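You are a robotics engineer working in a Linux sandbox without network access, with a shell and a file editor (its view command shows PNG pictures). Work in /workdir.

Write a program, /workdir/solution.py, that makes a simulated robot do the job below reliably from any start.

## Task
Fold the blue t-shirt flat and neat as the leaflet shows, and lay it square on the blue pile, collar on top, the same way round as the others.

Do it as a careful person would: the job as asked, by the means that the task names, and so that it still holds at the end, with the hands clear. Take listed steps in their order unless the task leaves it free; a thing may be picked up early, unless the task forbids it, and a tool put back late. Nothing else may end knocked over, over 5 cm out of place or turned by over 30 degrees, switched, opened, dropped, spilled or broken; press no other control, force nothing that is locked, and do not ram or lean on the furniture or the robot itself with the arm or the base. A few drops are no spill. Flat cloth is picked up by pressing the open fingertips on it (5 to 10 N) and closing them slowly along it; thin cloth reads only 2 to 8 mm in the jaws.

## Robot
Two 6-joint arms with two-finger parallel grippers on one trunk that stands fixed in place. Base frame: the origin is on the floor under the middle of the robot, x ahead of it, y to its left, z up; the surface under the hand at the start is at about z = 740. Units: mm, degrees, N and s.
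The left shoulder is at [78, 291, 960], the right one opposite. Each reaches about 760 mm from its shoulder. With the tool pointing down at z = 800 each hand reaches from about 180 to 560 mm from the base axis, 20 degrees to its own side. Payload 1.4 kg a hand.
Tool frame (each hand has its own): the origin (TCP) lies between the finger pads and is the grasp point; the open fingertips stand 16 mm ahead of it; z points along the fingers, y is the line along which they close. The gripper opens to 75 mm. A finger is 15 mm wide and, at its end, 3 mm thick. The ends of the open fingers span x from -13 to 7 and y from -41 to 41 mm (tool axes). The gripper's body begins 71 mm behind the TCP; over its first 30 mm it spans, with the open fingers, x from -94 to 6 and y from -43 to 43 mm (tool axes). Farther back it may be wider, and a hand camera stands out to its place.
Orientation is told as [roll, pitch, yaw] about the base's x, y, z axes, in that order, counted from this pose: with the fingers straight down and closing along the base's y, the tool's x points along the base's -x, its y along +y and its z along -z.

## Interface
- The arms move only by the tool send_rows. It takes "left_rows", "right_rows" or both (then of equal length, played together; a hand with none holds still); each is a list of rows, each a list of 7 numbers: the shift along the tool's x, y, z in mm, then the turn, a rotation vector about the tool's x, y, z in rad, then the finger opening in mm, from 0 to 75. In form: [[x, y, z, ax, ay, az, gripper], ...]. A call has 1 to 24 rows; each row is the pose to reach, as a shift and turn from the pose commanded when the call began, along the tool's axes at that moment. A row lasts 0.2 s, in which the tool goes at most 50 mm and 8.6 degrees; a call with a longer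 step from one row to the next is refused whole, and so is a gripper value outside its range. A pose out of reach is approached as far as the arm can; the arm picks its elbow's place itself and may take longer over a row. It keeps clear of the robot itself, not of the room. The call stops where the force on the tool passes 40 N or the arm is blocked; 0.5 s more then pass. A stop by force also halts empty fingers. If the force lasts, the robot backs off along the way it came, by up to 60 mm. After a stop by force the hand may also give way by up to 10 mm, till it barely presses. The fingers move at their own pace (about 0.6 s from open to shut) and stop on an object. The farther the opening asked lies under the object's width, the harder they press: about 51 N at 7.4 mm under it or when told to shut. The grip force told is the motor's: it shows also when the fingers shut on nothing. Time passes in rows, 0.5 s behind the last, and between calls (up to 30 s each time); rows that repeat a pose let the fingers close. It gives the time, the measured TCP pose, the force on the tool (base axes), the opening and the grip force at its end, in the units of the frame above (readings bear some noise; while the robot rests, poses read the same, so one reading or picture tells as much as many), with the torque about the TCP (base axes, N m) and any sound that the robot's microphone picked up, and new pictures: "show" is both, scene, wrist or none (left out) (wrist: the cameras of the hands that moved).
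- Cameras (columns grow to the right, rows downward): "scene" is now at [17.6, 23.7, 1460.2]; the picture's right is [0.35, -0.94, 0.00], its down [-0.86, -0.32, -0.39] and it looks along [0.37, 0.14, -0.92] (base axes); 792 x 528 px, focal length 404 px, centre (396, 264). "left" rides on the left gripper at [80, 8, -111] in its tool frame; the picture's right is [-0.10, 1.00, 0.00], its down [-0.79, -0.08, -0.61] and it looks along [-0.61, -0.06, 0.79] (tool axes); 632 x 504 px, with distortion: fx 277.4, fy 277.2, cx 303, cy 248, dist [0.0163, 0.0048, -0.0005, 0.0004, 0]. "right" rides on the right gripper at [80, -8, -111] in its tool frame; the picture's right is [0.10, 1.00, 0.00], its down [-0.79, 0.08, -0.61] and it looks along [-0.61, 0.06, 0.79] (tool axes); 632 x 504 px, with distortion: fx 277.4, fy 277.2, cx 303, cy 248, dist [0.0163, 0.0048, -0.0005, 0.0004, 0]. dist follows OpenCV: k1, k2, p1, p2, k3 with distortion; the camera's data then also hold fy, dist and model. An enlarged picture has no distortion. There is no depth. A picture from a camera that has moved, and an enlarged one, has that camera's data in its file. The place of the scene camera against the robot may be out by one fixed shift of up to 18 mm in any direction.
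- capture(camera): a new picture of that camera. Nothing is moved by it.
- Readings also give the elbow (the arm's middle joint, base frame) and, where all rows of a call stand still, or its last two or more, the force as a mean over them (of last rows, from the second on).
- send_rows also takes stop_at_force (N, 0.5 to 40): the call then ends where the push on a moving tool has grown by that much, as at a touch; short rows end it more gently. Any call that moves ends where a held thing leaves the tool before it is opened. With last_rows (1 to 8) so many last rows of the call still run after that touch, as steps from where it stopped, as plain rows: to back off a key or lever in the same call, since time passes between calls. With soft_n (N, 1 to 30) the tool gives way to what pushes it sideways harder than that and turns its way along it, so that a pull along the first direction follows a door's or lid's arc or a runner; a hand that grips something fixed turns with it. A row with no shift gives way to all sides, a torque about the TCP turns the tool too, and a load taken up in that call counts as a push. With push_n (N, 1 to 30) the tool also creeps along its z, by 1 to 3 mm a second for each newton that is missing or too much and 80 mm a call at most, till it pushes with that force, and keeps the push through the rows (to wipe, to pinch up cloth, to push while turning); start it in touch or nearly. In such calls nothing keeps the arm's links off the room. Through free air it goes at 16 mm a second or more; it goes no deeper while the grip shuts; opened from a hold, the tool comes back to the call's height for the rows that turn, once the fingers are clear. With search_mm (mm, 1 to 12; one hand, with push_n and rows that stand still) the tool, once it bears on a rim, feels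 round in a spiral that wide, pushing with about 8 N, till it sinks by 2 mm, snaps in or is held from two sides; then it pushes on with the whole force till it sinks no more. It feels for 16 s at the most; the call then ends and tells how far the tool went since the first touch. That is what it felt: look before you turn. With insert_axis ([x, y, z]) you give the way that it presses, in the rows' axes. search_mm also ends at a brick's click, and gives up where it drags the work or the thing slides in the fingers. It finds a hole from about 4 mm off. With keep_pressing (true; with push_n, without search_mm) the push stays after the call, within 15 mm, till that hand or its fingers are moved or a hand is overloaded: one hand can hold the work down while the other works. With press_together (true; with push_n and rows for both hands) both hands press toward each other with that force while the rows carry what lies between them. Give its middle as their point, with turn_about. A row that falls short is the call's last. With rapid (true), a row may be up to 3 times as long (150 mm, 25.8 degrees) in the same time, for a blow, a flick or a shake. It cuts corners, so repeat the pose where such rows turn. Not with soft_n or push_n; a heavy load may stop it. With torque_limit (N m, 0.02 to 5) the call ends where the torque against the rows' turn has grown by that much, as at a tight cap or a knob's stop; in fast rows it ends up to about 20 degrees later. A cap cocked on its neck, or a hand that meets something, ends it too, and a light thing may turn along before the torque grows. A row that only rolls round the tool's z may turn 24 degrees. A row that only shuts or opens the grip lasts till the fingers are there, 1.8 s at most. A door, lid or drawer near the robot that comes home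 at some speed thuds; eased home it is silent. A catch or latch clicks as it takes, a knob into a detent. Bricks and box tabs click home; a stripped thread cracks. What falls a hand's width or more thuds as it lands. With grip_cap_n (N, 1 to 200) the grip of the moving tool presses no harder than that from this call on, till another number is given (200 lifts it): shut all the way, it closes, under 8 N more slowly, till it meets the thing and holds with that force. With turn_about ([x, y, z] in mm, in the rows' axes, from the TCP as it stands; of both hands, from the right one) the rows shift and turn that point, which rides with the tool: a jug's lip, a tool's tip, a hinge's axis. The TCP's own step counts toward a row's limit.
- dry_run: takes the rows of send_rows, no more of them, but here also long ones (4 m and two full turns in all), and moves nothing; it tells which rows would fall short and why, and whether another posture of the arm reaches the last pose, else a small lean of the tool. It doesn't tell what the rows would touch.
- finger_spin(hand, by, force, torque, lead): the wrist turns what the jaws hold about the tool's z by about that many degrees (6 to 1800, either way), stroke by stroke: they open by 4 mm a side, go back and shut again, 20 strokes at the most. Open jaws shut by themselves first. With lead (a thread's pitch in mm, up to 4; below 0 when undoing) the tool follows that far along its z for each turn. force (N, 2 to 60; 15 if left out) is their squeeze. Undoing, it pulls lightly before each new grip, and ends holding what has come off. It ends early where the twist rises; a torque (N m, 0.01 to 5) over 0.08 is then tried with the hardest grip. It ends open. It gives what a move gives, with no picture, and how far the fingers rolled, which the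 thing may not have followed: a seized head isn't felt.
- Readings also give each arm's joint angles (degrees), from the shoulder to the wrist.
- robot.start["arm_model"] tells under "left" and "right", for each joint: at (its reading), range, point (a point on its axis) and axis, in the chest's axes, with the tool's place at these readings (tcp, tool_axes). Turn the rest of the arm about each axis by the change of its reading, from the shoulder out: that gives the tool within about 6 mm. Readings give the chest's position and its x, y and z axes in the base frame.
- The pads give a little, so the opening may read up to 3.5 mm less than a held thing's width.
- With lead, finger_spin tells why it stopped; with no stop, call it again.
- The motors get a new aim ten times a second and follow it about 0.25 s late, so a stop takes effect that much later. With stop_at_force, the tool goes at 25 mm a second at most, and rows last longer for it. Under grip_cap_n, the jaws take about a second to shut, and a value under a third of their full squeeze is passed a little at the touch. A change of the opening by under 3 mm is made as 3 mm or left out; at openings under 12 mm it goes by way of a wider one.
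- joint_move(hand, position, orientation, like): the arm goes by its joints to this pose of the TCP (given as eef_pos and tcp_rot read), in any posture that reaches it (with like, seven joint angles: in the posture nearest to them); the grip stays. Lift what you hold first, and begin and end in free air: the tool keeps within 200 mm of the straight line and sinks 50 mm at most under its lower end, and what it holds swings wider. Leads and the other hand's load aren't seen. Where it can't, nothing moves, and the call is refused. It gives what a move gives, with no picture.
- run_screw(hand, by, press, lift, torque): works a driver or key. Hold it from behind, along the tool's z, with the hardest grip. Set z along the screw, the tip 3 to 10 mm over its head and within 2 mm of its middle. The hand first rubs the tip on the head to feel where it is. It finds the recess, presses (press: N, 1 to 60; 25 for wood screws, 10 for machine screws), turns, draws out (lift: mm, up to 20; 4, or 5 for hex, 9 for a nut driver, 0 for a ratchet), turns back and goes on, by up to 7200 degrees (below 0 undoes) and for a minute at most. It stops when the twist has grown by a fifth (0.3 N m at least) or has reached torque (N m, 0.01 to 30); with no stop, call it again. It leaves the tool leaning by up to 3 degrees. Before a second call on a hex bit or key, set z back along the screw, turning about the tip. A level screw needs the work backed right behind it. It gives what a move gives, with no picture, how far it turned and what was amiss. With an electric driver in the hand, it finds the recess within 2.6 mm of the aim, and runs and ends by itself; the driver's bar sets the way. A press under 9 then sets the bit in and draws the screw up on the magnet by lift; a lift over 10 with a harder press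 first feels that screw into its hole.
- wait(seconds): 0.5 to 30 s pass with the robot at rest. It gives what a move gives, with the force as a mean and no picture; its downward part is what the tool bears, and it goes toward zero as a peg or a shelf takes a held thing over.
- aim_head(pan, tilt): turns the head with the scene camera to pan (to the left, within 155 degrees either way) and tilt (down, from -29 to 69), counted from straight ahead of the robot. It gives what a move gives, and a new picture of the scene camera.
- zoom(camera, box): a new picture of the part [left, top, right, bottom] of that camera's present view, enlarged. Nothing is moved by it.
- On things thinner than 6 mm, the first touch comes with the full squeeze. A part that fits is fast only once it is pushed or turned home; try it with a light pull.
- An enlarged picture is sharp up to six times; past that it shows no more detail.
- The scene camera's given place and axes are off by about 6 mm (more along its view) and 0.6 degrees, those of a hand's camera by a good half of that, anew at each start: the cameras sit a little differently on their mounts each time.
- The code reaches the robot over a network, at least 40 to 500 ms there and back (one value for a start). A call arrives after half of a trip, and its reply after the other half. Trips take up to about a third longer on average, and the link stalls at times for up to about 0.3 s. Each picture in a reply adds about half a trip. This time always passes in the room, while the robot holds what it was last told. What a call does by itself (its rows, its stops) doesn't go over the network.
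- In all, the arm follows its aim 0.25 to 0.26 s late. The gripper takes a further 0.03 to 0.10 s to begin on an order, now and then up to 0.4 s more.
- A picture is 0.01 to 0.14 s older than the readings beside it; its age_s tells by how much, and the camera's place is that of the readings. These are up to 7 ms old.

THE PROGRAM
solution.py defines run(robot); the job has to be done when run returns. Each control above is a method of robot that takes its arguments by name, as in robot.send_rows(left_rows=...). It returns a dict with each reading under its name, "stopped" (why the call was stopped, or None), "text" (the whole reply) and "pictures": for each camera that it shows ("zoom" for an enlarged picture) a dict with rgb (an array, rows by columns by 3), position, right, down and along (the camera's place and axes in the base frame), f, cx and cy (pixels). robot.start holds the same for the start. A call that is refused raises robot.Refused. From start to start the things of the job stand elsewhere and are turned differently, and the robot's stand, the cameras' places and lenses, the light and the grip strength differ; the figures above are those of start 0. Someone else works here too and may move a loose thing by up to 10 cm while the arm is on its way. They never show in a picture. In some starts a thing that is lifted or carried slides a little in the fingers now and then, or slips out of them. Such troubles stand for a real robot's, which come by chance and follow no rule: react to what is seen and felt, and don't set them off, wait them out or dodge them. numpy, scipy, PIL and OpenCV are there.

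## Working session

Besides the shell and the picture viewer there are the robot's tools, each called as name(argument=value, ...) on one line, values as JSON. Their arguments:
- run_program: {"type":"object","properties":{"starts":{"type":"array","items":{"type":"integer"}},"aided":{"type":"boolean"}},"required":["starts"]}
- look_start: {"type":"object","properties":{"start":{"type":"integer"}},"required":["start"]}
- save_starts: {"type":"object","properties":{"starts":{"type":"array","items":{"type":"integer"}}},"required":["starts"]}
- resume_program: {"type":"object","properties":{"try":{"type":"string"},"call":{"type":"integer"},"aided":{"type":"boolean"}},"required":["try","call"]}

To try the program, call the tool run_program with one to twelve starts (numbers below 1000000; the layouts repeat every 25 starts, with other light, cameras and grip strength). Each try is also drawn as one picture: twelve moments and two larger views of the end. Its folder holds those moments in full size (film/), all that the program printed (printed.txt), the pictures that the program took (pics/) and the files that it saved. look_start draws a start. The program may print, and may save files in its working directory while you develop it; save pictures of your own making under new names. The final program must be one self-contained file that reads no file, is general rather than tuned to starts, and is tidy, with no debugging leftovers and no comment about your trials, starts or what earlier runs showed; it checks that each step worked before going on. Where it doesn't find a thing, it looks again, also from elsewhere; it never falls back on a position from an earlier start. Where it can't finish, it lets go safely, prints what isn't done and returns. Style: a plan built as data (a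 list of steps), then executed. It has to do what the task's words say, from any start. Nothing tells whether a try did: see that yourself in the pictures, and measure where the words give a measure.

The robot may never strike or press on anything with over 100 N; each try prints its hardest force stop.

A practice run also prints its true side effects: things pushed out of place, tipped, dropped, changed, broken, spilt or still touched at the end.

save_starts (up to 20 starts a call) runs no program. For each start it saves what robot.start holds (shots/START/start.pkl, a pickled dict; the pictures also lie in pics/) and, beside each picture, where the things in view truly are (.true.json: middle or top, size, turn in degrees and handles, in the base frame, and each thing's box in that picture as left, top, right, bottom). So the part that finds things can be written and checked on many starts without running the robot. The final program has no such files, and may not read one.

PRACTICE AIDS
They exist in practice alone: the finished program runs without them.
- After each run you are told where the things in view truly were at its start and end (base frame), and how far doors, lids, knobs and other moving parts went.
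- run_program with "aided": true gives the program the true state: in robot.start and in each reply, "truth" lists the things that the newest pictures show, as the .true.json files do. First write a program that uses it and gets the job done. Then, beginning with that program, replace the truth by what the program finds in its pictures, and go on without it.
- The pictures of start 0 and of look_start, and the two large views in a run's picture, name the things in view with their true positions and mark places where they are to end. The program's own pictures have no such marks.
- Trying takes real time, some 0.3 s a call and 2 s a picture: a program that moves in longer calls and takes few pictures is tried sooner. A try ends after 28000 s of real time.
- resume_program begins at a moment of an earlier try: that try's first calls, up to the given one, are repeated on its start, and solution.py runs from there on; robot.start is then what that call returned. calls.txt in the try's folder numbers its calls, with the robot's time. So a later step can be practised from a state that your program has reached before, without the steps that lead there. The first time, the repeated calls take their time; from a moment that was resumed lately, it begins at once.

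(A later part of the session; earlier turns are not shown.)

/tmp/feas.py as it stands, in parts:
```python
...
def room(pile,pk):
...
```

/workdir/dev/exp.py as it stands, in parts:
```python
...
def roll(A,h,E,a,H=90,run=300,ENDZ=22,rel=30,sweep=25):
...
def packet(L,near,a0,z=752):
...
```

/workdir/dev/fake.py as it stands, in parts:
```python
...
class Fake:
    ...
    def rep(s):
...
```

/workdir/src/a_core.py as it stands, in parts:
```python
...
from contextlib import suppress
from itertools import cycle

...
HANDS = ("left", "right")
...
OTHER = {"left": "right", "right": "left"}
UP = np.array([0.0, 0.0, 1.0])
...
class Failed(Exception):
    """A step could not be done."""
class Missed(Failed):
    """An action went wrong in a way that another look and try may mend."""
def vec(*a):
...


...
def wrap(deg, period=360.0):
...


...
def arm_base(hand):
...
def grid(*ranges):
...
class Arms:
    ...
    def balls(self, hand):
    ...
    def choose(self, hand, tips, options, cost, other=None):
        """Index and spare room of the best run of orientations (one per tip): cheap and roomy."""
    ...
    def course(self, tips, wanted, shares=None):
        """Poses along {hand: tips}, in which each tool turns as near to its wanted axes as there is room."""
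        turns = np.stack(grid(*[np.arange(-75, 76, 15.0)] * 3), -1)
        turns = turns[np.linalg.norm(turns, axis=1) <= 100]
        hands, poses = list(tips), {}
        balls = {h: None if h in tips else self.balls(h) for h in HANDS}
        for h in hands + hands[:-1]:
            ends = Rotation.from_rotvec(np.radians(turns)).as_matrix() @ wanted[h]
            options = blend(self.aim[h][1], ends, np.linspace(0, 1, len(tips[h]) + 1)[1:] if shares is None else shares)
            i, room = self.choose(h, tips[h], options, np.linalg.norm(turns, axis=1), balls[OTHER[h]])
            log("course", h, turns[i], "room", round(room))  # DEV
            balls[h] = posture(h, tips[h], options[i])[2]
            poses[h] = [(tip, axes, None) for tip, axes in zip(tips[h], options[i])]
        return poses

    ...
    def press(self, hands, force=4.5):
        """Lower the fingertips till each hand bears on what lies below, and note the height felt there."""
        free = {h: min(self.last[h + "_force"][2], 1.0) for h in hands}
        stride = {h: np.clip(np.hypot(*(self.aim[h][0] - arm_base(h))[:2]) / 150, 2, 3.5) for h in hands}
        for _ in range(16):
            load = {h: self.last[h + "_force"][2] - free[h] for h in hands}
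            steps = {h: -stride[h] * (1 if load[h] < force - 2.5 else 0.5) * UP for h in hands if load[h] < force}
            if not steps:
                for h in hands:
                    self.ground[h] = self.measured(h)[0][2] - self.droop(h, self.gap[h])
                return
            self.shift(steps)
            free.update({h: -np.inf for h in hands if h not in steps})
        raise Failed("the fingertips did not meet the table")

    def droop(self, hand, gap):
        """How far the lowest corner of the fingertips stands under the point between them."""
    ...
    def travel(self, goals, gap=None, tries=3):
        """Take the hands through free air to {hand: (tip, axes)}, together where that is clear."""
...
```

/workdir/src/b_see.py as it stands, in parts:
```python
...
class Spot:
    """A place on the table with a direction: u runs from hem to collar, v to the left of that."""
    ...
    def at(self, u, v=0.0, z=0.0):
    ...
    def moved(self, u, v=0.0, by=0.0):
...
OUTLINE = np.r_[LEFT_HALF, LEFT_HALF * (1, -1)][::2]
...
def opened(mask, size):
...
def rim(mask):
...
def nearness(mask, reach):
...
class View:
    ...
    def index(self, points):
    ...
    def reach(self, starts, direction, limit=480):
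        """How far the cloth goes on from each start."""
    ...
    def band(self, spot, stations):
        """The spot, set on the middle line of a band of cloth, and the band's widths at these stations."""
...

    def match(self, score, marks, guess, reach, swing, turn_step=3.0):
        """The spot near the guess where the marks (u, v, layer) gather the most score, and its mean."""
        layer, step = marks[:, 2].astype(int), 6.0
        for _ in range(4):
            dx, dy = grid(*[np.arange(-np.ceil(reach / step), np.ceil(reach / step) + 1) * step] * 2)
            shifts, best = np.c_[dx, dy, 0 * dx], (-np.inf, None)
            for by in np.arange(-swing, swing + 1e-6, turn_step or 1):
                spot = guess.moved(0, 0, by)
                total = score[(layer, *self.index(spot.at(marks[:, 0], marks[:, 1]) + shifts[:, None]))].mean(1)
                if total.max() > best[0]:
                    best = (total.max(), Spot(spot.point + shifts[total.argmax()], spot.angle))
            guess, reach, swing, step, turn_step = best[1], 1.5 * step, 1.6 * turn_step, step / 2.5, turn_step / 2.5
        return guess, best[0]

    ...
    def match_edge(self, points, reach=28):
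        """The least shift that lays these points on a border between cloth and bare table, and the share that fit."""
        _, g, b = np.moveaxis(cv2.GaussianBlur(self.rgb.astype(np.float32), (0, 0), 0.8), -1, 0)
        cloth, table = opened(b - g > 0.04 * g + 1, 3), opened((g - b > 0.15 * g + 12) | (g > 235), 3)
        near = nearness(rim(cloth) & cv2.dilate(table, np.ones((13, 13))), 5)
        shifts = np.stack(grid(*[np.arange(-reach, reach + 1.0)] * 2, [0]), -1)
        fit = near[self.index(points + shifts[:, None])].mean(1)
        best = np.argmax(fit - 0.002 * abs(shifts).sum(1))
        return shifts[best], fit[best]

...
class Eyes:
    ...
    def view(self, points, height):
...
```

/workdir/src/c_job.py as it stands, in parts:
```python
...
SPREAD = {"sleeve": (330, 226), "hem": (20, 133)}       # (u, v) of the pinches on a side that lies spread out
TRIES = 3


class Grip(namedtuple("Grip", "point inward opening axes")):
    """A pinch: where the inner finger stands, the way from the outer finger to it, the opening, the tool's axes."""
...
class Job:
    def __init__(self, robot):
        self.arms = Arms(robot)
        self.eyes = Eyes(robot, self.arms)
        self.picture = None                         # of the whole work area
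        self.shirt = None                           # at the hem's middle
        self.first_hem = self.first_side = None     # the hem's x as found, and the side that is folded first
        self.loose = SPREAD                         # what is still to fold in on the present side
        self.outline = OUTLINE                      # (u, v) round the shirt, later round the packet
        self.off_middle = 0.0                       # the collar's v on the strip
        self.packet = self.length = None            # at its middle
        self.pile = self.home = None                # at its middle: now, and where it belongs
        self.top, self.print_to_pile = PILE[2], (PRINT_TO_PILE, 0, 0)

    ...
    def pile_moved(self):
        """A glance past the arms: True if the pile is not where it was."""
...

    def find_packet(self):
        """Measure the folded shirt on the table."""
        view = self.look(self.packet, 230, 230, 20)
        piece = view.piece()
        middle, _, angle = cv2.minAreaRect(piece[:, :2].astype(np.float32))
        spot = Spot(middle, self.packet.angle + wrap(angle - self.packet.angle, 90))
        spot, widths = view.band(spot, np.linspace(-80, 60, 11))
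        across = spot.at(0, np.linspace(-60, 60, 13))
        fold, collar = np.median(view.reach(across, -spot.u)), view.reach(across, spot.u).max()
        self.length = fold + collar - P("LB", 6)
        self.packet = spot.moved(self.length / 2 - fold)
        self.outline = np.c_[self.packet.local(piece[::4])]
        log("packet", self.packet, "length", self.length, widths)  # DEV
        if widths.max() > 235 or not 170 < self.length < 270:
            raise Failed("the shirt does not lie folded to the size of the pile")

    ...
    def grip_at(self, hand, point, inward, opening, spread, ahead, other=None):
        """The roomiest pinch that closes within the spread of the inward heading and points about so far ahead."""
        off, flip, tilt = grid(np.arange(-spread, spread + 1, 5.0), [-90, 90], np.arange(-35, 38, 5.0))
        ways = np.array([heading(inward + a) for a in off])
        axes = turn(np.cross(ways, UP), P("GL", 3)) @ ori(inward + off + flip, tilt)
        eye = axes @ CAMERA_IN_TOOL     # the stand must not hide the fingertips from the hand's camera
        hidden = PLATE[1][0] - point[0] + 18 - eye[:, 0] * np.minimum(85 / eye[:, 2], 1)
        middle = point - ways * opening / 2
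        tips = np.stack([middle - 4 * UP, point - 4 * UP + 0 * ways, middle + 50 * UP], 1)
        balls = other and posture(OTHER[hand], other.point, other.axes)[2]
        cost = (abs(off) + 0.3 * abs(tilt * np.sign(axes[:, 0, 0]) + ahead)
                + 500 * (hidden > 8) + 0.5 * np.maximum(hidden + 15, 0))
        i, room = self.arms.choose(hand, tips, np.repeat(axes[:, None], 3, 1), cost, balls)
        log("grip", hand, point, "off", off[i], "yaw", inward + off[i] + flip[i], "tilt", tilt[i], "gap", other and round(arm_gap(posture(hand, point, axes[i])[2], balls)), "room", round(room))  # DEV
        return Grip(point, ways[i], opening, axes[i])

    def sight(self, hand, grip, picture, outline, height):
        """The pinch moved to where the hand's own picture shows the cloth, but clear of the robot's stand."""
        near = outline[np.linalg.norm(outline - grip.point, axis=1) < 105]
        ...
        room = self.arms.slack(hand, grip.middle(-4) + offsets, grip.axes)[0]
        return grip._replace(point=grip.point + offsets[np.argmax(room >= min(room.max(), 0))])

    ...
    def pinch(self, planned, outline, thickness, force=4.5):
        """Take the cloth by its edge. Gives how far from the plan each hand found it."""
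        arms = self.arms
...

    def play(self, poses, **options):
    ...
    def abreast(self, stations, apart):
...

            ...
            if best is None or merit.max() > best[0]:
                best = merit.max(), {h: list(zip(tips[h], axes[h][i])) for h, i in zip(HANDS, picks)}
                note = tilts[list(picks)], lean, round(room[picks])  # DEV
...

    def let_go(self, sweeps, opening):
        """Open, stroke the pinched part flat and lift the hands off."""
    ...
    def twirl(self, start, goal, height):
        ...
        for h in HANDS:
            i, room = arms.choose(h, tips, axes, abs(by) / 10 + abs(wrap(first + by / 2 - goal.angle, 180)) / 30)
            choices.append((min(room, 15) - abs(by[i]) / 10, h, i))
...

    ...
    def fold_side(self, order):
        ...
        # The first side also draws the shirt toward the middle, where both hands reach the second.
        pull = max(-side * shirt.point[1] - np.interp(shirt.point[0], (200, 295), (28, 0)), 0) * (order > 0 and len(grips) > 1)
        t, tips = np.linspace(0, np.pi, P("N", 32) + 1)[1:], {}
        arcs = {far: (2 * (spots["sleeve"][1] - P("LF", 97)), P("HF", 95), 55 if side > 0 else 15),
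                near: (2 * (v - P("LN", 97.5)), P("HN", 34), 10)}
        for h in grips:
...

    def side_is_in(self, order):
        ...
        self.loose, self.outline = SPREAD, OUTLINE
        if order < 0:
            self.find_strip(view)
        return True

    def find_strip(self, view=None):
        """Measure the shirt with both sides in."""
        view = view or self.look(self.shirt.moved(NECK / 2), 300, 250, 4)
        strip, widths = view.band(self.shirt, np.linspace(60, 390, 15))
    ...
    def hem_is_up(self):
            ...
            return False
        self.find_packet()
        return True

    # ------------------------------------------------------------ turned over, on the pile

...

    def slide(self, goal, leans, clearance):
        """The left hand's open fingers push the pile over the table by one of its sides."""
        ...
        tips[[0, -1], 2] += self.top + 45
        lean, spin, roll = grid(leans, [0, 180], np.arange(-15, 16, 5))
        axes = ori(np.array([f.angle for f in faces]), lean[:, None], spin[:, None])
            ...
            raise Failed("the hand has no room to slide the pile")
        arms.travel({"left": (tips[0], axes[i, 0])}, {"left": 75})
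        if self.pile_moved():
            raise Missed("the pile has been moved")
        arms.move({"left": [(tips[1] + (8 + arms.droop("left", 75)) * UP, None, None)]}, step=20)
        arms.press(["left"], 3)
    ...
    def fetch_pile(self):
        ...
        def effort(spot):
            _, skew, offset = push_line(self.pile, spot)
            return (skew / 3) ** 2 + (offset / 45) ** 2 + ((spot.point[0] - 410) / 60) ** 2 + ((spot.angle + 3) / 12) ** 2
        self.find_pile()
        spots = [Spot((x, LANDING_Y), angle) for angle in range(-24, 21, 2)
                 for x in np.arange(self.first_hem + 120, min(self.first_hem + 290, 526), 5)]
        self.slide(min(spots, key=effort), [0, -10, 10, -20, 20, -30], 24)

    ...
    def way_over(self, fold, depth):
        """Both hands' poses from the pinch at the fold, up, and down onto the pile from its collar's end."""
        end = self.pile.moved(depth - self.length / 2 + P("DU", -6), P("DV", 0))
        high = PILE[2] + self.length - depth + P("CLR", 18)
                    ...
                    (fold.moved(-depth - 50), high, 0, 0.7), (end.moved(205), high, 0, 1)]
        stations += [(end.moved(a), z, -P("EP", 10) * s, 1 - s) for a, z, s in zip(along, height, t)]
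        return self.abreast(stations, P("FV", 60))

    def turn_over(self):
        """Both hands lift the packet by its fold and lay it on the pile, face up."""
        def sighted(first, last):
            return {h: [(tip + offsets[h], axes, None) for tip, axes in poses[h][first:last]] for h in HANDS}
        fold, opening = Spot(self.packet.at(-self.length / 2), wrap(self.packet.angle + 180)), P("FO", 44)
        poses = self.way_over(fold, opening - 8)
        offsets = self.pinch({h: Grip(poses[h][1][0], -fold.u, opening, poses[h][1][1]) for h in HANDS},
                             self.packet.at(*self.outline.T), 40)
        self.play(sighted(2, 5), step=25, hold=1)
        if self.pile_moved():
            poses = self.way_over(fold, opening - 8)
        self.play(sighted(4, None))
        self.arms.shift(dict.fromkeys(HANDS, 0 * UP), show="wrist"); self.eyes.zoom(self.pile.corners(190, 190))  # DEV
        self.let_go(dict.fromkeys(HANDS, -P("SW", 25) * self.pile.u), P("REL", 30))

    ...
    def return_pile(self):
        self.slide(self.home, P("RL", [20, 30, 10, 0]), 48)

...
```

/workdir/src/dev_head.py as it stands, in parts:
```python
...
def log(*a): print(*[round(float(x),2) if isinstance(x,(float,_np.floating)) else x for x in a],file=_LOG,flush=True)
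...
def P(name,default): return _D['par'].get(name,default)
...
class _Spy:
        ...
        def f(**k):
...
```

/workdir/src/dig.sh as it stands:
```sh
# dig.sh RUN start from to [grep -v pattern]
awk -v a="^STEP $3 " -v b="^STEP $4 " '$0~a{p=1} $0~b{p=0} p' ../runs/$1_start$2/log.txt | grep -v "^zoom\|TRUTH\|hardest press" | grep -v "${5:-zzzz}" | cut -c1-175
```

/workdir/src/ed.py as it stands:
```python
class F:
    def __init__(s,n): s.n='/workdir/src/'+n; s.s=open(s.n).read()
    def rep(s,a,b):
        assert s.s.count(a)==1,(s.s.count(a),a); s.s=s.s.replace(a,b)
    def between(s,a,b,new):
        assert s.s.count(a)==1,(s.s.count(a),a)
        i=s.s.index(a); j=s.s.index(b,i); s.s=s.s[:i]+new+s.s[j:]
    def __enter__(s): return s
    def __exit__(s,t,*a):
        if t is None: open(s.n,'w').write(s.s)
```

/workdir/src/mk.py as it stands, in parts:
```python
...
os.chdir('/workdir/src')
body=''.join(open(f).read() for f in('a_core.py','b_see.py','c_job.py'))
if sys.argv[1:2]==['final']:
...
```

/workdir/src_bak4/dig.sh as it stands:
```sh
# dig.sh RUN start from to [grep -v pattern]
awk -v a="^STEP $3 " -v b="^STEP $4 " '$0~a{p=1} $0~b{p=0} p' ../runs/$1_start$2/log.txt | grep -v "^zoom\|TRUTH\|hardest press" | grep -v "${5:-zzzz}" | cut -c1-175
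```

```bash
cd /workdir/src && python3 lay.py 036,037,040 | sed 's/home err \[[^]]*\]//'
```

```text
037/100 neck [121 -12] u -91 v -104 97 top 815.0 | pile err [-3. -1. -1.]  neck-fold 200 len 215.0 | o [3. 1.] [ 13. -18.] lean 50 | seen [ 28.3 -23. ] 7.69 0.8
037/104 neck [103   5] u -90 v -113 98 top 816.0 | pile err [ -6. -11.   1.]  neck-fold 182 len 199.0 | o [ 4. -1.] [12. -9.] lean 30 | seen [15.2  0.2] 8.19 0.83
037/107 neck [50 69] u -97 v -187 87 top 823.0 | pile err [-3. -0. -0.]  neck-fold 118 len 213.0 | o [11.  5.] [ -5. -22.] lean 30 | seen [ 33.3 -30.5] 43.57 0.59
037/108 neck [100  -8] u -106 v -114 87 top 816.0 | pile err [-10.  -2.  -1.]  neck-fold 205 len 219.0 | o [-1.  2.] [  8. -21.] lean 60 | seen [3.3 2.4] -2.34 0.84
037/109 neck [120 -20] u -90 v -121 80 top 816.0 | pile err [-4. -3.  0.]  neck-fold 198 len 216.0 | o [9. 2.] [  5. -23.] lean 40 | seen [ 24.1 -12.1] -7.72 0.77
037/110 neck [114 -12] u -95 v -104 88 top 819.0 | pile err [-5.  2.  0.]  neck-fold 196 len 211.0 | o [3. 7.] [ 10. -19.] lean 30 | seen [ 18.7 -17. ] 1.09 0.79
037/112 neck [122  -4] u -88 v -113 107 top 820.0 | pile err [-4.  1.  0.]  neck-fold 206 len 222.0 | o [1. 0.] [  9. -22.] lean 50 | seen [19. -7.] 1.18 0.84
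037/115 neck [  25 -100] u -85 v -94 87 top 838.0 | pile err [-7. -1. -0.]  neck-fold 80 len 215.0 | o [8. 6.] [  8. -13.] lean 50 | seen [-52.9 -27.1] -6.38 0.46
037/122 neck [98 13] u -102 v -90 106 top 816.0 | pile err [-10.  -2.   1.]  neck-fold 184 len 216.0 | o [ 4. 12.] [  2. -12.] lean 50 | seen [4.  4.5] 3.61 0.8
037/124 neck [114 -17] u -90 v -103 93 top 812.0 | pile err [-6.  4. -0.]  neck-fold 190 len 219.0 | o [10. -1.] [  8. -28.] lean 40 | seen [ 11.8 -25.9] 0.66 0.83
040/102 neck [84 37] u -105 v -89 104 top 830.0 | pile err [-7. -1.  0.]  neck-fold 196 len 218.0 | o [  0. -13.] [6. 2.] lean 10 | seen [-2.7 18.7] 22.62 0.79
040/103 neck [32 84] u -92 v -101 100 top 840.0 | pile err [ -4. -10.  -1.]  neck-fold 87 len 181.0 | o [18. 17.] [-5.  0.] lean 30 | seen [44.6  0.3] 43.28 0.54
040/107 neck [115  -2] u -102 v -115 97 top 819.0 | pile err [-3.  0.  0.]  neck-fold 209 len 222.0 | o [ 4. -7.] [2. 0.] lean 30 | seen [12.9 -9.3] 2.74 0.85
040/108 neck [104 -25] u -115 v -113 84 top 821.0 | pile err [-5.  0.  1.]  neck-fold 204 len 219.0 | o [ 0. -7.] [ 7. -2.] lean 50 | seen [  4.3 -16.7] -4.53 0.78
040/112 neck [117   8] u -99 v -102 107 top 818.0 | pile err [-5. -0. -0.]  neck-fold 200 len 217.0 | o [ 8. -7.] [10. -1.] lean 50 | seen [16.1 -5.1] 8.7 0.78
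040/113 neck [103 -16] u -101 v -97 90 top 817.0 | pile err [-4. -2.  0.]  neck-fold 200 len 214.0 | o [ 3. -9.] [5. 0.] lean 20 | seen [ 6.9 -5.6] -2.9 0.82
040/117 neck [123  -1] u -88 v -110 99 top 817.0 | pile err [-4.  2.  0.]  neck-fold 202 len 219.0 | o [13. -5.] [12.  2.] lean 30 | seen [23.1 -3.2] -0.9 0.85
040/120 neck [94 17] u -115 v -89 101 top 820.0 | pile err [-9. -3.  2.]  neck-fold 206 len 216.0 | o [  3. -13.] [0. 8.] lean 30 | seen [2.8 7.8] 6.39 0.79
040/122 neck [92 15] u -113 v -95 96 top 815.0 | pile err [-11.  -1.   1.]  neck-fold 188 len 212.0 | o [3. 0.] [5. 0.] lean 50 | seen [-7.7 11.3] 6.25 0.8
```

```bash
cd /workdir/runs && for d in 0[2-4]*; do [ -f $d/log.txt ] && awk '/^STEP .* square it/{p=1;next} /^STEP/{p=0} p' $d/log.txt | grep -q "twirl\|t=" && echo $d $(awk '/^STEP .* square it/{p=1;next} /^STEP/{p=0} p' $d/log.txt | grep -c twirl); done
```

```text
037_start100 1
037_start104 1
037_start107 3
037_start109 1
037_start110 1
037_start112 1
037_start122 1
037_start124 1
040_start103 2
```

```bash
cd /workdir/runs && for s in 100 104 109 110 112 122 124; do echo == $s; awk '/^STEP 9/{p=1} /^STEP 11/{p=0} p' 037_start$s/log.txt | grep "on pile\|^twirl\|TRUTH pile\|FAILED" | tail -5 | cut -c1-150; done;  bash ../src/dig.sh 037 112 10 11 2>/dev/null || (cd ../src; bash dig.sh 037 112 10 11)
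```

```text
== 100
  TRUTH pile [509.0, 183.0, 771.0] -12.0 0
on pile [ 28.3 -23. ] 7.69 0.8
twirl left -10.25 first -110.0 room 15.0
on pile [ 15.8 -11.6] -3.81 0.7
== 104
  TRUTH pile [424.0, 178.0, 771.0] -7.0 0
on pile [15.2  0.2] 8.19 0.83
twirl left -10.92 first 0.0 room 15.0
on pile [10.8  0.3] 6.56 0.8
== 109
  TRUTH pile [463.0, 180.0, 771.0] -7.0 0
on pile [ 24.1 -12.1] -7.72 0.77
twirl left 10.29 first -10.0 room 15.0
on pile [14.4 -5.7] -1.29 0.75
== 110
  TRUTH pile [373.0, 178.0, 771.0] -1.0 0
on pile [ 18.7 -17. ] 1.09 0.79
twirl left -1.45 first 0.0 room 15.0
on pile [ 14.5 -16.6] -2.34 0.74
== 112
  TRUTH pile [501.0, 182.0, 771.0] -16.0 0
on pile [19. -7.] 1.18 0.84
twirl left -1.58 first -80.0 room 15.0
on pile [16.1 -6.9] 0.46 0.82
== 122
  TRUTH pile [495.0, 182.0, 771.0] -11.0 0
on pile [4.  4.5] 3.61 0.8
twirl left -4.81 first -10.0 room 15.0
on pile [-0.5  3.7] 4.95 0.75
== 124
  TRUTH pile [441.0, 179.0, 771.0] -4.0 0
on pile [ 11.8 -25.9] 0.66 0.83
twirl left -0.87 first 0.0 room 15.0
on pile [  5.6 -16.5] -1.6 0.75
STEP 10 square it on the pile call 93 t 190.0
twirl left -1.58 first -80.0 room 15.0
  t=195.5 l aim [513.5 170.8 858. ] err [-1.8 -1.  -0.6] ori [-80.   0.   0.] F [-2.5, 1.0, 0.5] gap 75.0
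  t=196.7 l aim [513.5 170.8 798. ] err [-0.7 -0.6  1.2] ori [-80.   0.   0.] F [0.6, -0.2, 0.9] gap 75.0
  t=197.7 l aim [513.5 170.8 794.9] err [-1.1 -0.6  0.9] ori [-80.  -0.   0.] F [-2.4, 0.9, 0.3] gap 75.0
  t=198.7 l aim [513.5 170.8 791.7] err [-0.9 -0.8  1.7] ori [-80.  -0.   0.] F [-0.3, -0.7, 1.4] gap 75.0
  t=199.6 l aim [513.5 170.8 788.6] err [-1.1 -1.   2.2] ori [-80.  -0.  -0.] F [-1.2, 0.4, 1.6] gap 75.0
  t=200.6 l aim [513.5 170.8 785.4] err [-0.6 -0.3  2.5] ori [-80.  -0.   0.] F [-2.4, 0.5, 3.1] gap 75.0
  t=201.6 l aim [513.5 170.8 783.9] err [-0.7 -1.1  3.4] ori [-80.  -0.   0.] F [1.8, -1.5, 5.4] gap 75.0
  t=202.8 l aim [497.1 182.8 783.9] err [11.1 -7.9  3.7] ori [-82.   2.   2.] F [3.8, -3.3, 6.8] gap 74.8
course left [0. 0. 0.] room 41
  t=204.4 l aim [497.1 182.8 853.9] err [-0.6 -1.4 -2.6] ori [-81.   0.  -1.] F [0.0, -0.1, -0.8] gap 75.0
  t=209.0 l aim [130. 520. 965.] err [-0.8  0.3  0. ] ori [60. -0.  0.] F [-0.5, -2.1, -0.6] gap 75.0
on pile [16.1 -6.9] 0.46 0.82
```

```bash
cd /workdir/src && cat row.py; ls ../runs/037_start100 ../runs/037_start100/film; python3 row.py 037 9:-1,10:-1 150 1.2 4 100,109,110,124
```

```text
"""row.py RUN steps half scale z [starts] -- one row per start: top views centred on the shirt's true middle; step:n with n<0 from the end"""
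from sheet import *
def shots(d):
    out={}; fs=sorted(glob.glob(d+'/pics/*zoom.png')); err=np.zeros(3); L=open(d+'/log.txt').read().split('\n'); n=sum(l.startswith('zoom call') for l in L); i=len(fs)-n
    for k,l in enumerate(L):
        if l.startswith('STEP'):
            step=int(l.split()[1])
            if 'error [' in l: err=np.array(l.split('error [')[1].split(']')[0].split(),float)
        if l.startswith('zoom call'):
            c=[x for x in L[k+1:k+4] if 'TRUTH c' in x]
            out.setdefault(step,[]).append((fs[i],eval(c[0].split('TRUTH c ')[1].split(' own')[0]) if c else None)); i+=1
    return out,err
if __name__=='__main__':
    H=int(sys.argv[3]); s=float(sys.argv[4]); cols=int(sys.argv[5]); ims=[]
    for d in dirs(sys.argv[1],sys.argv[6] if len(sys.argv)>6 else None):
        Z,err=shots(d)
        for st in sys.argv[2].split(','):
            k,n=(list(map(int,st.split(':')))+[-1])[:2]
            try: f,m=Z[k][n]; c=load(f)
            except (KeyError,IndexError): ims.append(np.zeros((int(np.ceil(2*H*s)),)*2+(3,),np.uint8)); continue
            m=m or [450,0,745]; c['position']=c['position']-err; x,y=int(m[0])-5,int(m[1])
            im=top(c,min(m[2]+5,805),x-H,x+H,y-H,y+H,s,False); im=(255*(im/255.)**.8).astype(np.uint8)
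            cv2.putText(im,d.split('start')[1]+':'+st,(3,14),0,.5,(255,0,0),2); ims.append(im)
    while len(ims)%cols: ims.append(ims[0]*0)
    h=min(i.shape[0] for i in ims); ims=[i[:h,:h] for i in ims]
    cv2.imwrite('/workdir/pics/m.png',np.vstack([np.hstack(ims[i:i+cols]) for i in range(0,len(ims),cols)])[:,:,::-1])
../runs/037_start100:
calls.txt
film
film.png
log.txt
pics
printed.txt
sights.pkl
solution.py
states.txt

../runs/037_start100/film:
00_0s.png
01_16s.png
02_35s.png
03_46s.png
04_63s.png
05_81s.png
06_105s.png
07_127s.png
08_152s.png
09_172s.png
10_212s.png
11_251s.png
```

View /workdir/pics/m.png

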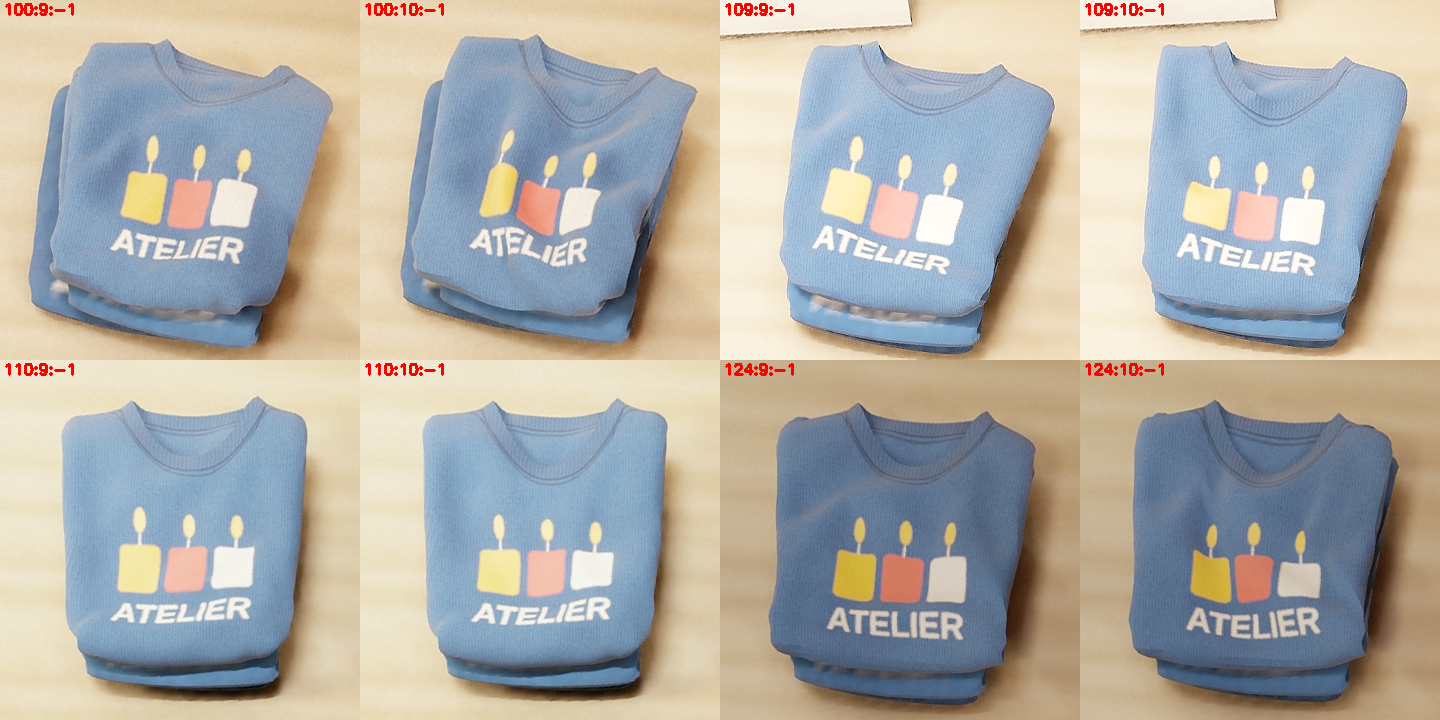

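```bash
cd /workdir/src && cat > /tmp/e1.py <<'E'
import sys; sys.path.insert(0,'/workdir/src')
from ed import F
with F('a_core.py') as f:
    f.rep('''i, room = self.choose(h, tips[h], options, np.linalg.norm(turns, axis=1), balls[OTHER[h]])''',
          '''i, room = self.choose(h, tips[h], options, np.linalg.norm(turns * (1, 1, 2), axis=1), balls[OTHER[h]])''')
    f.rep('raise Failed("the fingertips did not meet the table")','raise Missed("the fingertips did not meet the table")')
with F('b_see.py') as f:
    f.between('        cloth, table = opened(b - g','        shifts = np.stack(grid','''        edge = rim(opened(b - g > 0.04 * g + 1, 3))
        lit, shaded = opened((g - b > 0.15 * g + 12) | (g > 235), 3), opened(g - b > 0.14 * g, 3)
        near = np.maximum(nearness(edge & cv2.dilate(lit, np.ones((13, 13))), 5),
                          nearness(edge & cv2.dilate(shaded, np.ones((17, 17))), 5) / 2)
''')
    f.rep('''    def match(self, score''','''    def collar_signs(self, spots):
        """How much the packet's end ahead of each spot looks like the collar: an uneven edge with seams behind it."""
        level, across = np.log(self.rgb[..., 2].astype(np.float32) + 10), np.arange(-70.0, 71, 2)
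        seams = np.maximum(cv2.GaussianBlur(level, (0, 0), 3) - cv2.GaussianBlur(level, (0, 0), 1.2) - 0.012, 0)
        seams *= cv2.erode(self.cloth, np.ones((13, 13)))
        signs = []
        for spot in spots:
            edge = self.reach(spot.at(0, across), spot.u)
            uneven = np.std(edge - np.polyval(np.polyfit(across, edge, 2), across))
            signs.append(uneven * (0.5 + 1000 * seams[self.index(spot.at(*grid(range(50, 115), across[8:-8])))].mean()))
        return np.array(signs)

    def match(self, score''')
with F('c_job.py') as f:
    f.rep('''        self.outline = OUTLINE                      # (u''','''        self.creases = dict(CREASES)                # the v at which it is folded
        self.outline = OUTLINE                      # (u''')
    f.rep('''TRIES = 3
''','''CREASES = {"sleeve": 101.0, "hem": 97.5}
HALF_WIDTH = 93.0
TRIES = 3
''')
    f.rep('''    def find_packet(self):
        """Measure the folded shirt on the table."""
''','''    def find_packet(self, trust=2.0):
        """Measure the folded shirt on the table; the way it is thought to point counts so many times more."""
''')
    f.rep('''        spot = Spot(middle, self.packet.angle + wrap(angle - self.packet.angle, 90))
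        spot, widths = view.band(spot, np.linspace(-80, 60, 11))
''','''        spots = [Spot(middle, self.packet.angle + wrap(angle - self.packet.angle, 90) + by) for by in (0, 90, 180, -90)]
        log("signs", view.collar_signs(spots))  # DEV
        spot = spots[np.argmax(view.collar_signs(spots) * (trust, 1, 1, 1))]
        spot, widths = view.band(spot, np.linspace(-80, 60, 11))
''')
    f.rep('''        self.find_packet()
        return True

    # ---''','''        self.find_packet(trust=20)
        return True

    # ---''')
    f.rep('''        tips = np.stack([middle - 4 * UP, point - 4 * UP + 0 * ways, middle + 50 * UP], 1)
''','''        away = (point - arm_base(hand)) * (1, 1, 0)     # the cloth may prove to lie a little farther off
        tips = np.stack([middle - 4 * UP, point - 4 * UP + 0 * ways, middle + 50 * UP,
                         middle + 18 * away / np.linalg.norm(away) + 25 * UP], 1)
''')
    f.rep('''        cost = (abs(off) + 0.3 * abs(tilt * np.sign(axes[:, 0, 0]) + ahead)
''','''        cost = (abs(off) + 0.3 * abs(tilt * np.sign(axes[:, 0, 0]) + ahead) + 25 * (axes[:, 0, 0] > 0)
''')
    f.rep('np.repeat(axes[:, None], 3, 1), cost, balls)','np.repeat(axes[:, None], 4, 1), cost, balls)')
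    f.rep('np.argmax(room >= min(room.max(), 0))','np.argmax(room >= min(room.max(), 3))')
    f.rep('''        """Take the cloth by its edge. Gives''','''        """Take the cloth by its edge. Gives''')
    f.rep('''abs(by) / 10 + abs(wrap(first + by / 2 - goal.angle, 180)) / 30)''','''abs(by) / 10 + abs(wrap(first - start.angle, 180)) / P("TV", 5))''')
    f.rep('''pull = max(-side * shirt.point[1] - np.interp(shirt.point[0], (200, 295), (28, 0)), 0) * (order > 0 and len(grips) > 1)''',
          '''pull = max(np.interp(shirt.point[0], (180, 250), (-5, 20)) - side * shirt.point[1], 0) * (order > 0 and len(grips) > 1)''')
    f.rep('''P("LF", 97)''','''self.creases["sleeve"]''')
    f.rep('''P("LN", 97.5)''','''self.creases["hem"]''')
    f.rep('''        if order < 0:
            self.find_strip(view)
''','''        if order < 0:
            self.find_strip(view)
        else:       # the second side makes up for a first that came out wide or narrow
            for name, part in (("hem", edge[:6]), ("sleeve", edge[-8:-1])):
                self.creases[name] = CREASES[name] + np.clip(0.6 * (HALF_WIDTH - np.median(part)), -8, 8)
            log("creases", self.creases)  # DEV
''')
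    f.rep('def slide(self, goal, leans, clearance):','def slide(self, goal, leans, spins, clearance):')
    f.rep('grid(leans, [0, 180], np.arange(-15, 16, 5))','grid(leans, spins, np.arange(-25, 26, 5))')
    f.rep('''        arms.travel({"left": (tips[0], axes[i, 0])}, {"left": 75})
''','''        opening = min(75, 750 / max(abs(roll[i]), 1))      # the higher fingertip still meets the lowest shirt
        arms.travel({"left": (tips[0], axes[i, 0])}, {"left": opening})
''')
    f.rep('(8 + arms.droop("left", 75)) * UP','(8 + arms.droop("left", opening)) * UP')
    f.rep('[0, -10, 10, -20, 20, -30], 24)','[0, -10, 10, -20, 20, -30], [0, 180], 24)')
    f.rep('P("RL", [20, 30, 10, 0]), 48)','P("RL", [20, 30, 10, 0]), [180], 48)')
    f.rep('''            return (skew / 3) ** 2 + (offset / 45) ** 2 + ((spot.point[0] - 410) / 60) ** 2 + ((spot.angle + 3) / 12) ** 2
''','''            x = spot.point[0]
            return np.linalg.norm([skew / 3, offset / 45, (x - 410) / 60, max(355 - x, 0) / 30, (spot.angle + 3) / 12])
''')
    f.rep('''        stations += [(end.moved(a), z, -P("EP", 10) * s, 1 - s)''','''        pitch = np.interp(end.at(0, vec(-60, 60))[:, 0].min(), (215, 260), (12, -P("EP", 10)))     # clear of the stand
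        stations += [(end.moved(a), z, pitch * s, 1 - s)''')
    f.between('''        def sighted(first, last):''','''        fold, opening = Spot(''','')
    f.between('''        offsets = self.pinch({h: Grip(poses[h][1][0]''','''        self.let_go(dict.fromkeys(HANDS, -P("SW"''','''        self.pinch({h: Grip(poses[h][1][0], -fold.u, opening, poses[h][1][1]) for h in HANDS},
                   self.packet.at(*self.outline.T), 40)
        self.play({h: poses[h][2:5] for h in HANDS}, step=25, hold=1)
        if self.pile_moved():
            poses = self.way_over(fold, opening - 8)
        self.play({h: poses[h][4:] for h in HANDS})
''')
    f.rep('''{h: list(zip(tips[h], axes[h][i])) for h, i in zip(HANDS, picks)}''','''{h: list(zip(tips[h], axes[h][i], repeat(None))) for h, i in zip(HANDS, picks)}''')
    f.rep('P("DU", -6)','P("DU", -7)')
with F('a_core.py') as f:
    f.rep('from itertools import cycle','from itertools import cycle, repeat')
E
python3 /tmp/e1.py && python3 mk.py && time python3 fake.py
```

```text
0 t 230 cpu 3 {} {}
1 t 234 cpu 3 {} {}
2 t 256 cpu 3 {} {'2course': -5.0}
3 t 238 cpu 3 {} {}
4 t 240 cpu 3 {} {'4course': -1.0}
5 t 240 cpu 3 {} {}
6 t 258 cpu 3 {} {}
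7 t 259 cpu 3 {} {'2grip': -3.0, '2course': -10.0}
8 t 231 cpu 3 {} {'9abreast': -2.0}
9 t 258 cpu 3 {} {'2course': -4.0}
10 t 244 cpu 3 {} {'2course': -1.0}
11 t 237 cpu 3 {} {}
12 t 230 cpu 3 {} {'9abreast': -2.0}
13 t 258 cpu 3 {} {'2course': -4.0}
14 t 218 cpu 3 {} {'9abreast': -2.0}
15 t 239 cpu 3 {} {}
16 t 236 cpu 3 {} {}
17 t 218 cpu 2 {} {}
18 t 243 cpu 3 {} {'2course': -2.0}
19 t 264 cpu 3 {} {}
20 t 256 cpu 3 {} {}
21 t 235 cpu 3 {} {}
22 t 224 cpu 3 {} {}
23 t 257 cpu 3 {} {'2course': -6.0}
24 t 245 cpu 3 {} {}
real	0m35.490s
user	1m6.311s
sys	0m2.231s
```

```bash
cd /tmp/fk && for k in $(seq 0 24); do echo "$k: $(grep '^grip' $k/log.txt | awk '{sub(/\[.*\]/,""); printf "%s o%s y%s t%s r%s| ",substr($2,1,1),$4,$6,$8,$NF}' | cut -d'|' -f2,3,5,6) $(grep '^twirl' $k/log.txt | cut -c7-40) $(grep '^slide' $k/log.txt | awk '{printf "%s l%s s%s r%s room%s| ",$3,$11,$13,$15,$17}')"; done; grep "^course" 7/log.txt | head -8;  grep "^grip" 7/log.txt
```

```text
0:  l o5.0 y10.4 t-5.0 r1| r o0.0 y5.4 t25.0 r9| r o-15.0 y-9.6 t-10.0 r4| l o0.0 y5.4 t10.0 r11 left 192.6 first -150.0 room 15.0 Spot((503.0,175.0),-12.0) l-20 s0 r0 room18| Spot((532.0,446.0),1.0) l0 s180 r-5 room19| 
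1:  r o-15.0 y-15.1 t-15.0 r4| l o0.0 y-0.1 t5.0 r12| l o10.0 y9.9 t-15.0 r2| r o0.0 y-0.1 t0.0 r12 right -191.9 first 150.0 room 15.0 Spot((367.0,175.0),0.0) l0 s180 r0 room46| Spot((331.0,366.0),20.0) l0 s180 r0 room46| 
2:  l o20.0 y20.2 t-20.0 r1| r o0.0 y0.2 t15.0 r7| r o-10.0 y-9.8 t-15.0 r3| l o0.0 y0.2 t0.0 r13 right -192.2 first 150.0 room 15.0 Spot((339.0,175.0),10.0) l0 s180 r0 room46| Spot((356.0,450.0),-21.0) l10 s180 r0 room16| 
3:  r o-15.0 y-15.1 t-15.0 r4| l o0.0 y-0.1 t5.0 r12| l o10.0 y9.9 t-15.0 r2| r o0.0 y-0.1 t0.0 r12 right -191.9 first 150.0 room 15.0 Spot((337.0,175.0),8.0) l0 s180 r0 room46| Spot((373.0,442.0),-25.0) l10 s180 r0 room3| 
4:  r o0.0 y-0.7 t-10.0 r3| l o0.0 y-0.7 t15.0 r1| l o5.0 y4.3 t-10.0 r3| r o0.0 y-0.7 t5.0 r13 right -191.3 first 150.0 room 15.0 Spot((426.0,175.0),-8.0) l0 s180 r0 room46| Spot((464.0,295.0),-27.0) l10 s180 r0 room36| 
5:  r o0.0 y2.2 t-10.0 r3| l o0.0 y2.2 t10.0 r5| l o5.0 y7.2 t-10.0 r3| r o0.0 y2.2 t10.0 r9 right -194.2 first 150.0 room 15.0 Spot((394.0,175.0),-4.0) l0 s180 r0 room46| Spot((427.0,356.0),-16.0) l10 s180 r0 room30| 
6:  r o-20.0 y-20.9 t-15.0 r6| l o0.0 y-0.9 t0.0 r18| l o10.0 y9.1 t-15.0 r2| r o0.0 y-0.9 t0.0 r12 right -191.1 first 150.0 room 15.0 Spot((407.0,175.0),-2.0) l0 s180 r0 room46| Spot((387.0,432.0),10.0) l0 s180 r0 room40| 
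7:  l o20.0 y18.9 t-25.0 r-3| r o0.0 y-1.1 t20.0 r6| r o-10.0 y-11.1 t-15.0 r3| l o0.0 y-1.1 t5.0 r10 right -190.9 first 150.0 room 15.0 Spot((365.0,175.0),2.0) l0 s180 r0 room46| Spot((353.0,452.0),1.0) l10 s180 r0 room21| 
8:  l o0.0 y0.1 t5.0 r5| r o0.0 y0.1 t30.0 r22| r o-20.0 y-19.9 t5.0 r2| l o0.0 y0.1 t25.0 r20 right -192.1 first 150.0 room 15.0 Spot((522.0,175.0),-24.0) l0 s0 r10 room23| Spot((528.0,471.0),28.0) l0 s180 r-20 room20| 
9:  r o-20.0 y-20.1 t-20.0 r1| l o0.0 y-0.1 t15.0 r7| l o10.0 y9.9 t-15.0 r3| r o0.0 y-0.1 t0.0 r13 right -191.9 first 150.0 room 15.0 Spot((462.0,175.0),-6.0) l0 s180 r0 room46| Spot((427.0,434.0),23.0) l0 s180 r-5 room20| 
10:  r o0.0 y3.6 t-10.0 r3| l o0.0 y3.6 t10.0 r4| l o5.0 y8.6 t-15.0 r2| r o0.0 y3.6 t5.0 r9 left 194.4 first -150.0 room 15.0 Spot((360.0,175.0),-4.0) l0 s180 r0 room46| Spot((385.0,347.0),-13.0) l10 s180 r0 room40| 
11:  r o-15.0 y-15.1 t-15.0 r4| l o0.0 y-0.1 t5.0 r12| l o10.0 y9.9 t-15.0 r2| r o0.0 y-0.1 t0.0 r12 right -191.9 first 150.0 room 15.0 Spot((372.0,175.0),0.0) l0 s180 r0 room46| Spot((345.0,402.0),12.0) l10 s180 r0 room15| 
12:  l o0.0 y-0.1 t5.0 r7| r o0.0 y-0.1 t30.0 r22| r o-20.0 y-20.1 t5.0 r2| l o0.0 y-0.1 t25.0 r19 right -191.9 first 150.0 room 15.0 Spot((512.0,175.0),-12.0) l0 s0 r0 room21| Spot((468.0,488.0),30.0) l0 s180 r-10 room9| 
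13:  l o20.0 y19.7 t-20.0 r1| r o0.0 y-0.3 t15.0 r7| r o-10.0 y-10.3 t-15.0 r3| l o0.0 y-0.3 t0.0 r13 right -191.7 first 150.0 room 15.0 Spot((356.0,175.0),2.0) l0 s180 r0 room46| Spot((374.0,436.0),-11.0) l10 s180 r0 room30| 
14:  l o0.0 y-0.1 t5.0 r7| r o0.0 y-0.1 t30.0 r22| r o-20.0 y-20.1 t5.0 r2| l o0.0 y-0.1 t25.0 r19 right -191.9 first 150.0 room 15.0 Spot((417.0,175.0),-2.0) l0 s180 r0 room29| Spot((423.0,475.0),0.0) l0 s180 r0 room41| 
15:  r o0.0 y-1.4 t-10.0 r4| l o0.0 y-1.4 t15.0 r2| l o5.0 y3.6 t-10.0 r0| r o0.0 y-1.4 t10.0 r8 right -190.6 first 150.0 room 15.0 Spot((485.0,175.0),-4.0) l0 s180 r0 room46| Spot((470.0,322.0),16.0) l0 s180 r-15 room35| 
16:  r o-15.0 y-14.9 t-15.0 r4| l o0.0 y0.1 t5.0 r12| l o10.0 y10.1 t-15.0 r2| r o0.0 y0.1 t5.0 r9 right -192.1 first 150.0 room 15.0 Spot((362.0,175.0),0.0) l0 s180 r0 room46| Spot((400.0,425.0),-18.0) l10 s180 r0 room34| 
17:  l o0.0 y-2.2 t-5.0 r7| r o0.0 y-2.2 t20.0 r7| r o-10.0 y-12.2 t-5.0 r2| l o0.0 y-2.2 t20.0 r10 right -189.8 first 150.0 room 15.0 Spot((386.0,175.0),0.0) l0 s180 r0 room46| Spot((397.0,413.0),-6.0) l10 s180 r0 room18| 
18:  l o0.0 y1.5 t-15.0 r0| r o0.0 y1.5 t10.0 r1| r o-10.0 y-8.5 t-15.0 r2| l o0.0 y1.5 t0.0 r12 right -193.5 first 150.0 room 15.0 Spot((350.0,175.0),4.0) l0 s180 r0 room46| Spot((376.0,472.0),-17.0) l10 s180 r0 room18| 
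19:  r o-20.0 y-20.9 t-15.0 r6| l o0.0 y-0.9 t5.0 r14| l o10.0 y9.1 t-15.0 r2| r o0.0 y-0.9 t0.0 r12 right -191.1 first 150.0 room 15.0 Spot((313.0,175.0),10.0) l0 s180 r0 room9| Spot((327.0,365.0),-23.0) l0 s180 r10 room8| 
20:  r o-10.0 y-10.5 t-15.0 r0| l o0.0 y-0.5 t5.0 r9| l o10.0 y9.5 t-15.0 r2| r o0.0 y-0.5 t0.0 r12 right -191.5 first 150.0 room 15.0 Spot((385.0,175.0),2.0) l0 s180 r0 room46| Spot((367.0,316.0),12.0) l0 s180 r0 room42| 
21:  r o-15.0 y-14.9 t-15.0 r3| l o0.0 y0.1 t5.0 r12| l o10.0 y10.1 t-15.0 r2| r o0.0 y0.1 t5.0 r9 right -192.1 first 150.0 room 15.0 Spot((387.0,175.0),0.0) l0 s180 r0 room46| Spot((407.0,397.0),-10.0) l10 s180 r0 room21| 
22:  l o0.0 y0.1 t-10.0 r7| r o0.0 y0.1 t15.0 r2| r o-10.0 y-9.9 t-10.0 r3| l o0.0 y0.1 t15.0 r6 right -192.1 first 150.0 room 15.0 Spot((497.0,175.0),-10.0) l0 s180 r0 room33| Spot((467.0,448.0),24.0) l0 s180 r-10 room23| 
23:  l o20.0 y21.4 t-20.0 r1| r o0.0 y1.4 t15.0 r7| r o-10.0 y-8.6 t-15.0 r2| l o0.0 y1.4 t0.0 r12 right -193.4 first 150.0 room 15.0 Spot((377.0,175.0),0.0) l0 s180 r0 room46| Spot((348.0,474.0),10.0) l10 s180 r0 room15| 
24:  l o0.0 y-1.9 t-10.0 r3| r o0.0 y-1.9 t10.0 r5| r o-5.0 y-6.9 t-10.0 r3| l o0.0 y-1.9 t10.0 r9 right -190.1 first 150.0 room 15.0 Spot((442.0,175.0),-6.0) l0 s180 r0 room46| Spot((407.0,493.0),19.0) l0 s180 r0 room20| 
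course right [0. 0. 0.] room 55
course left [0. 0. 0.] room 3
course right [0. 0. 0.] room 3
course right [0. 0. 0.] room 25
course left [  0. -30.   0.] room -10
course right [30. 15. 15.] room 0
course right [0. 0. 0.] room 17
course left [0. 0. 0.] room 2
grip right [ 495.6 -171.3  740. ] off 0.0 yaw -1.1 tilt 20.0 gap None room 42
grip left [190.  -72.4 740. ] off 20.0 yaw 18.9 tilt -25.0 gap 30 room -3
grip right [ 495.6 -171.3  740. ] off 0.0 yaw -1.1 tilt 20.0 gap 30 room 6
grip left [519.6 216.3 740. ] off 0.0 yaw -1.1 tilt 20.0 gap None room 42
grip right [207.9 129.3 740. ] off -10.0 yaw -11.1 tilt -15.0 gap 36 room 3
grip left [519.6 216.3 740. ] off 0.0 yaw -1.1 tilt 5.0 gap 38 room 10
```

```bash
cd /workdir/src && python3 mk.py 'COMMON={"TF":6.5}'
```

```text
(no output)
```

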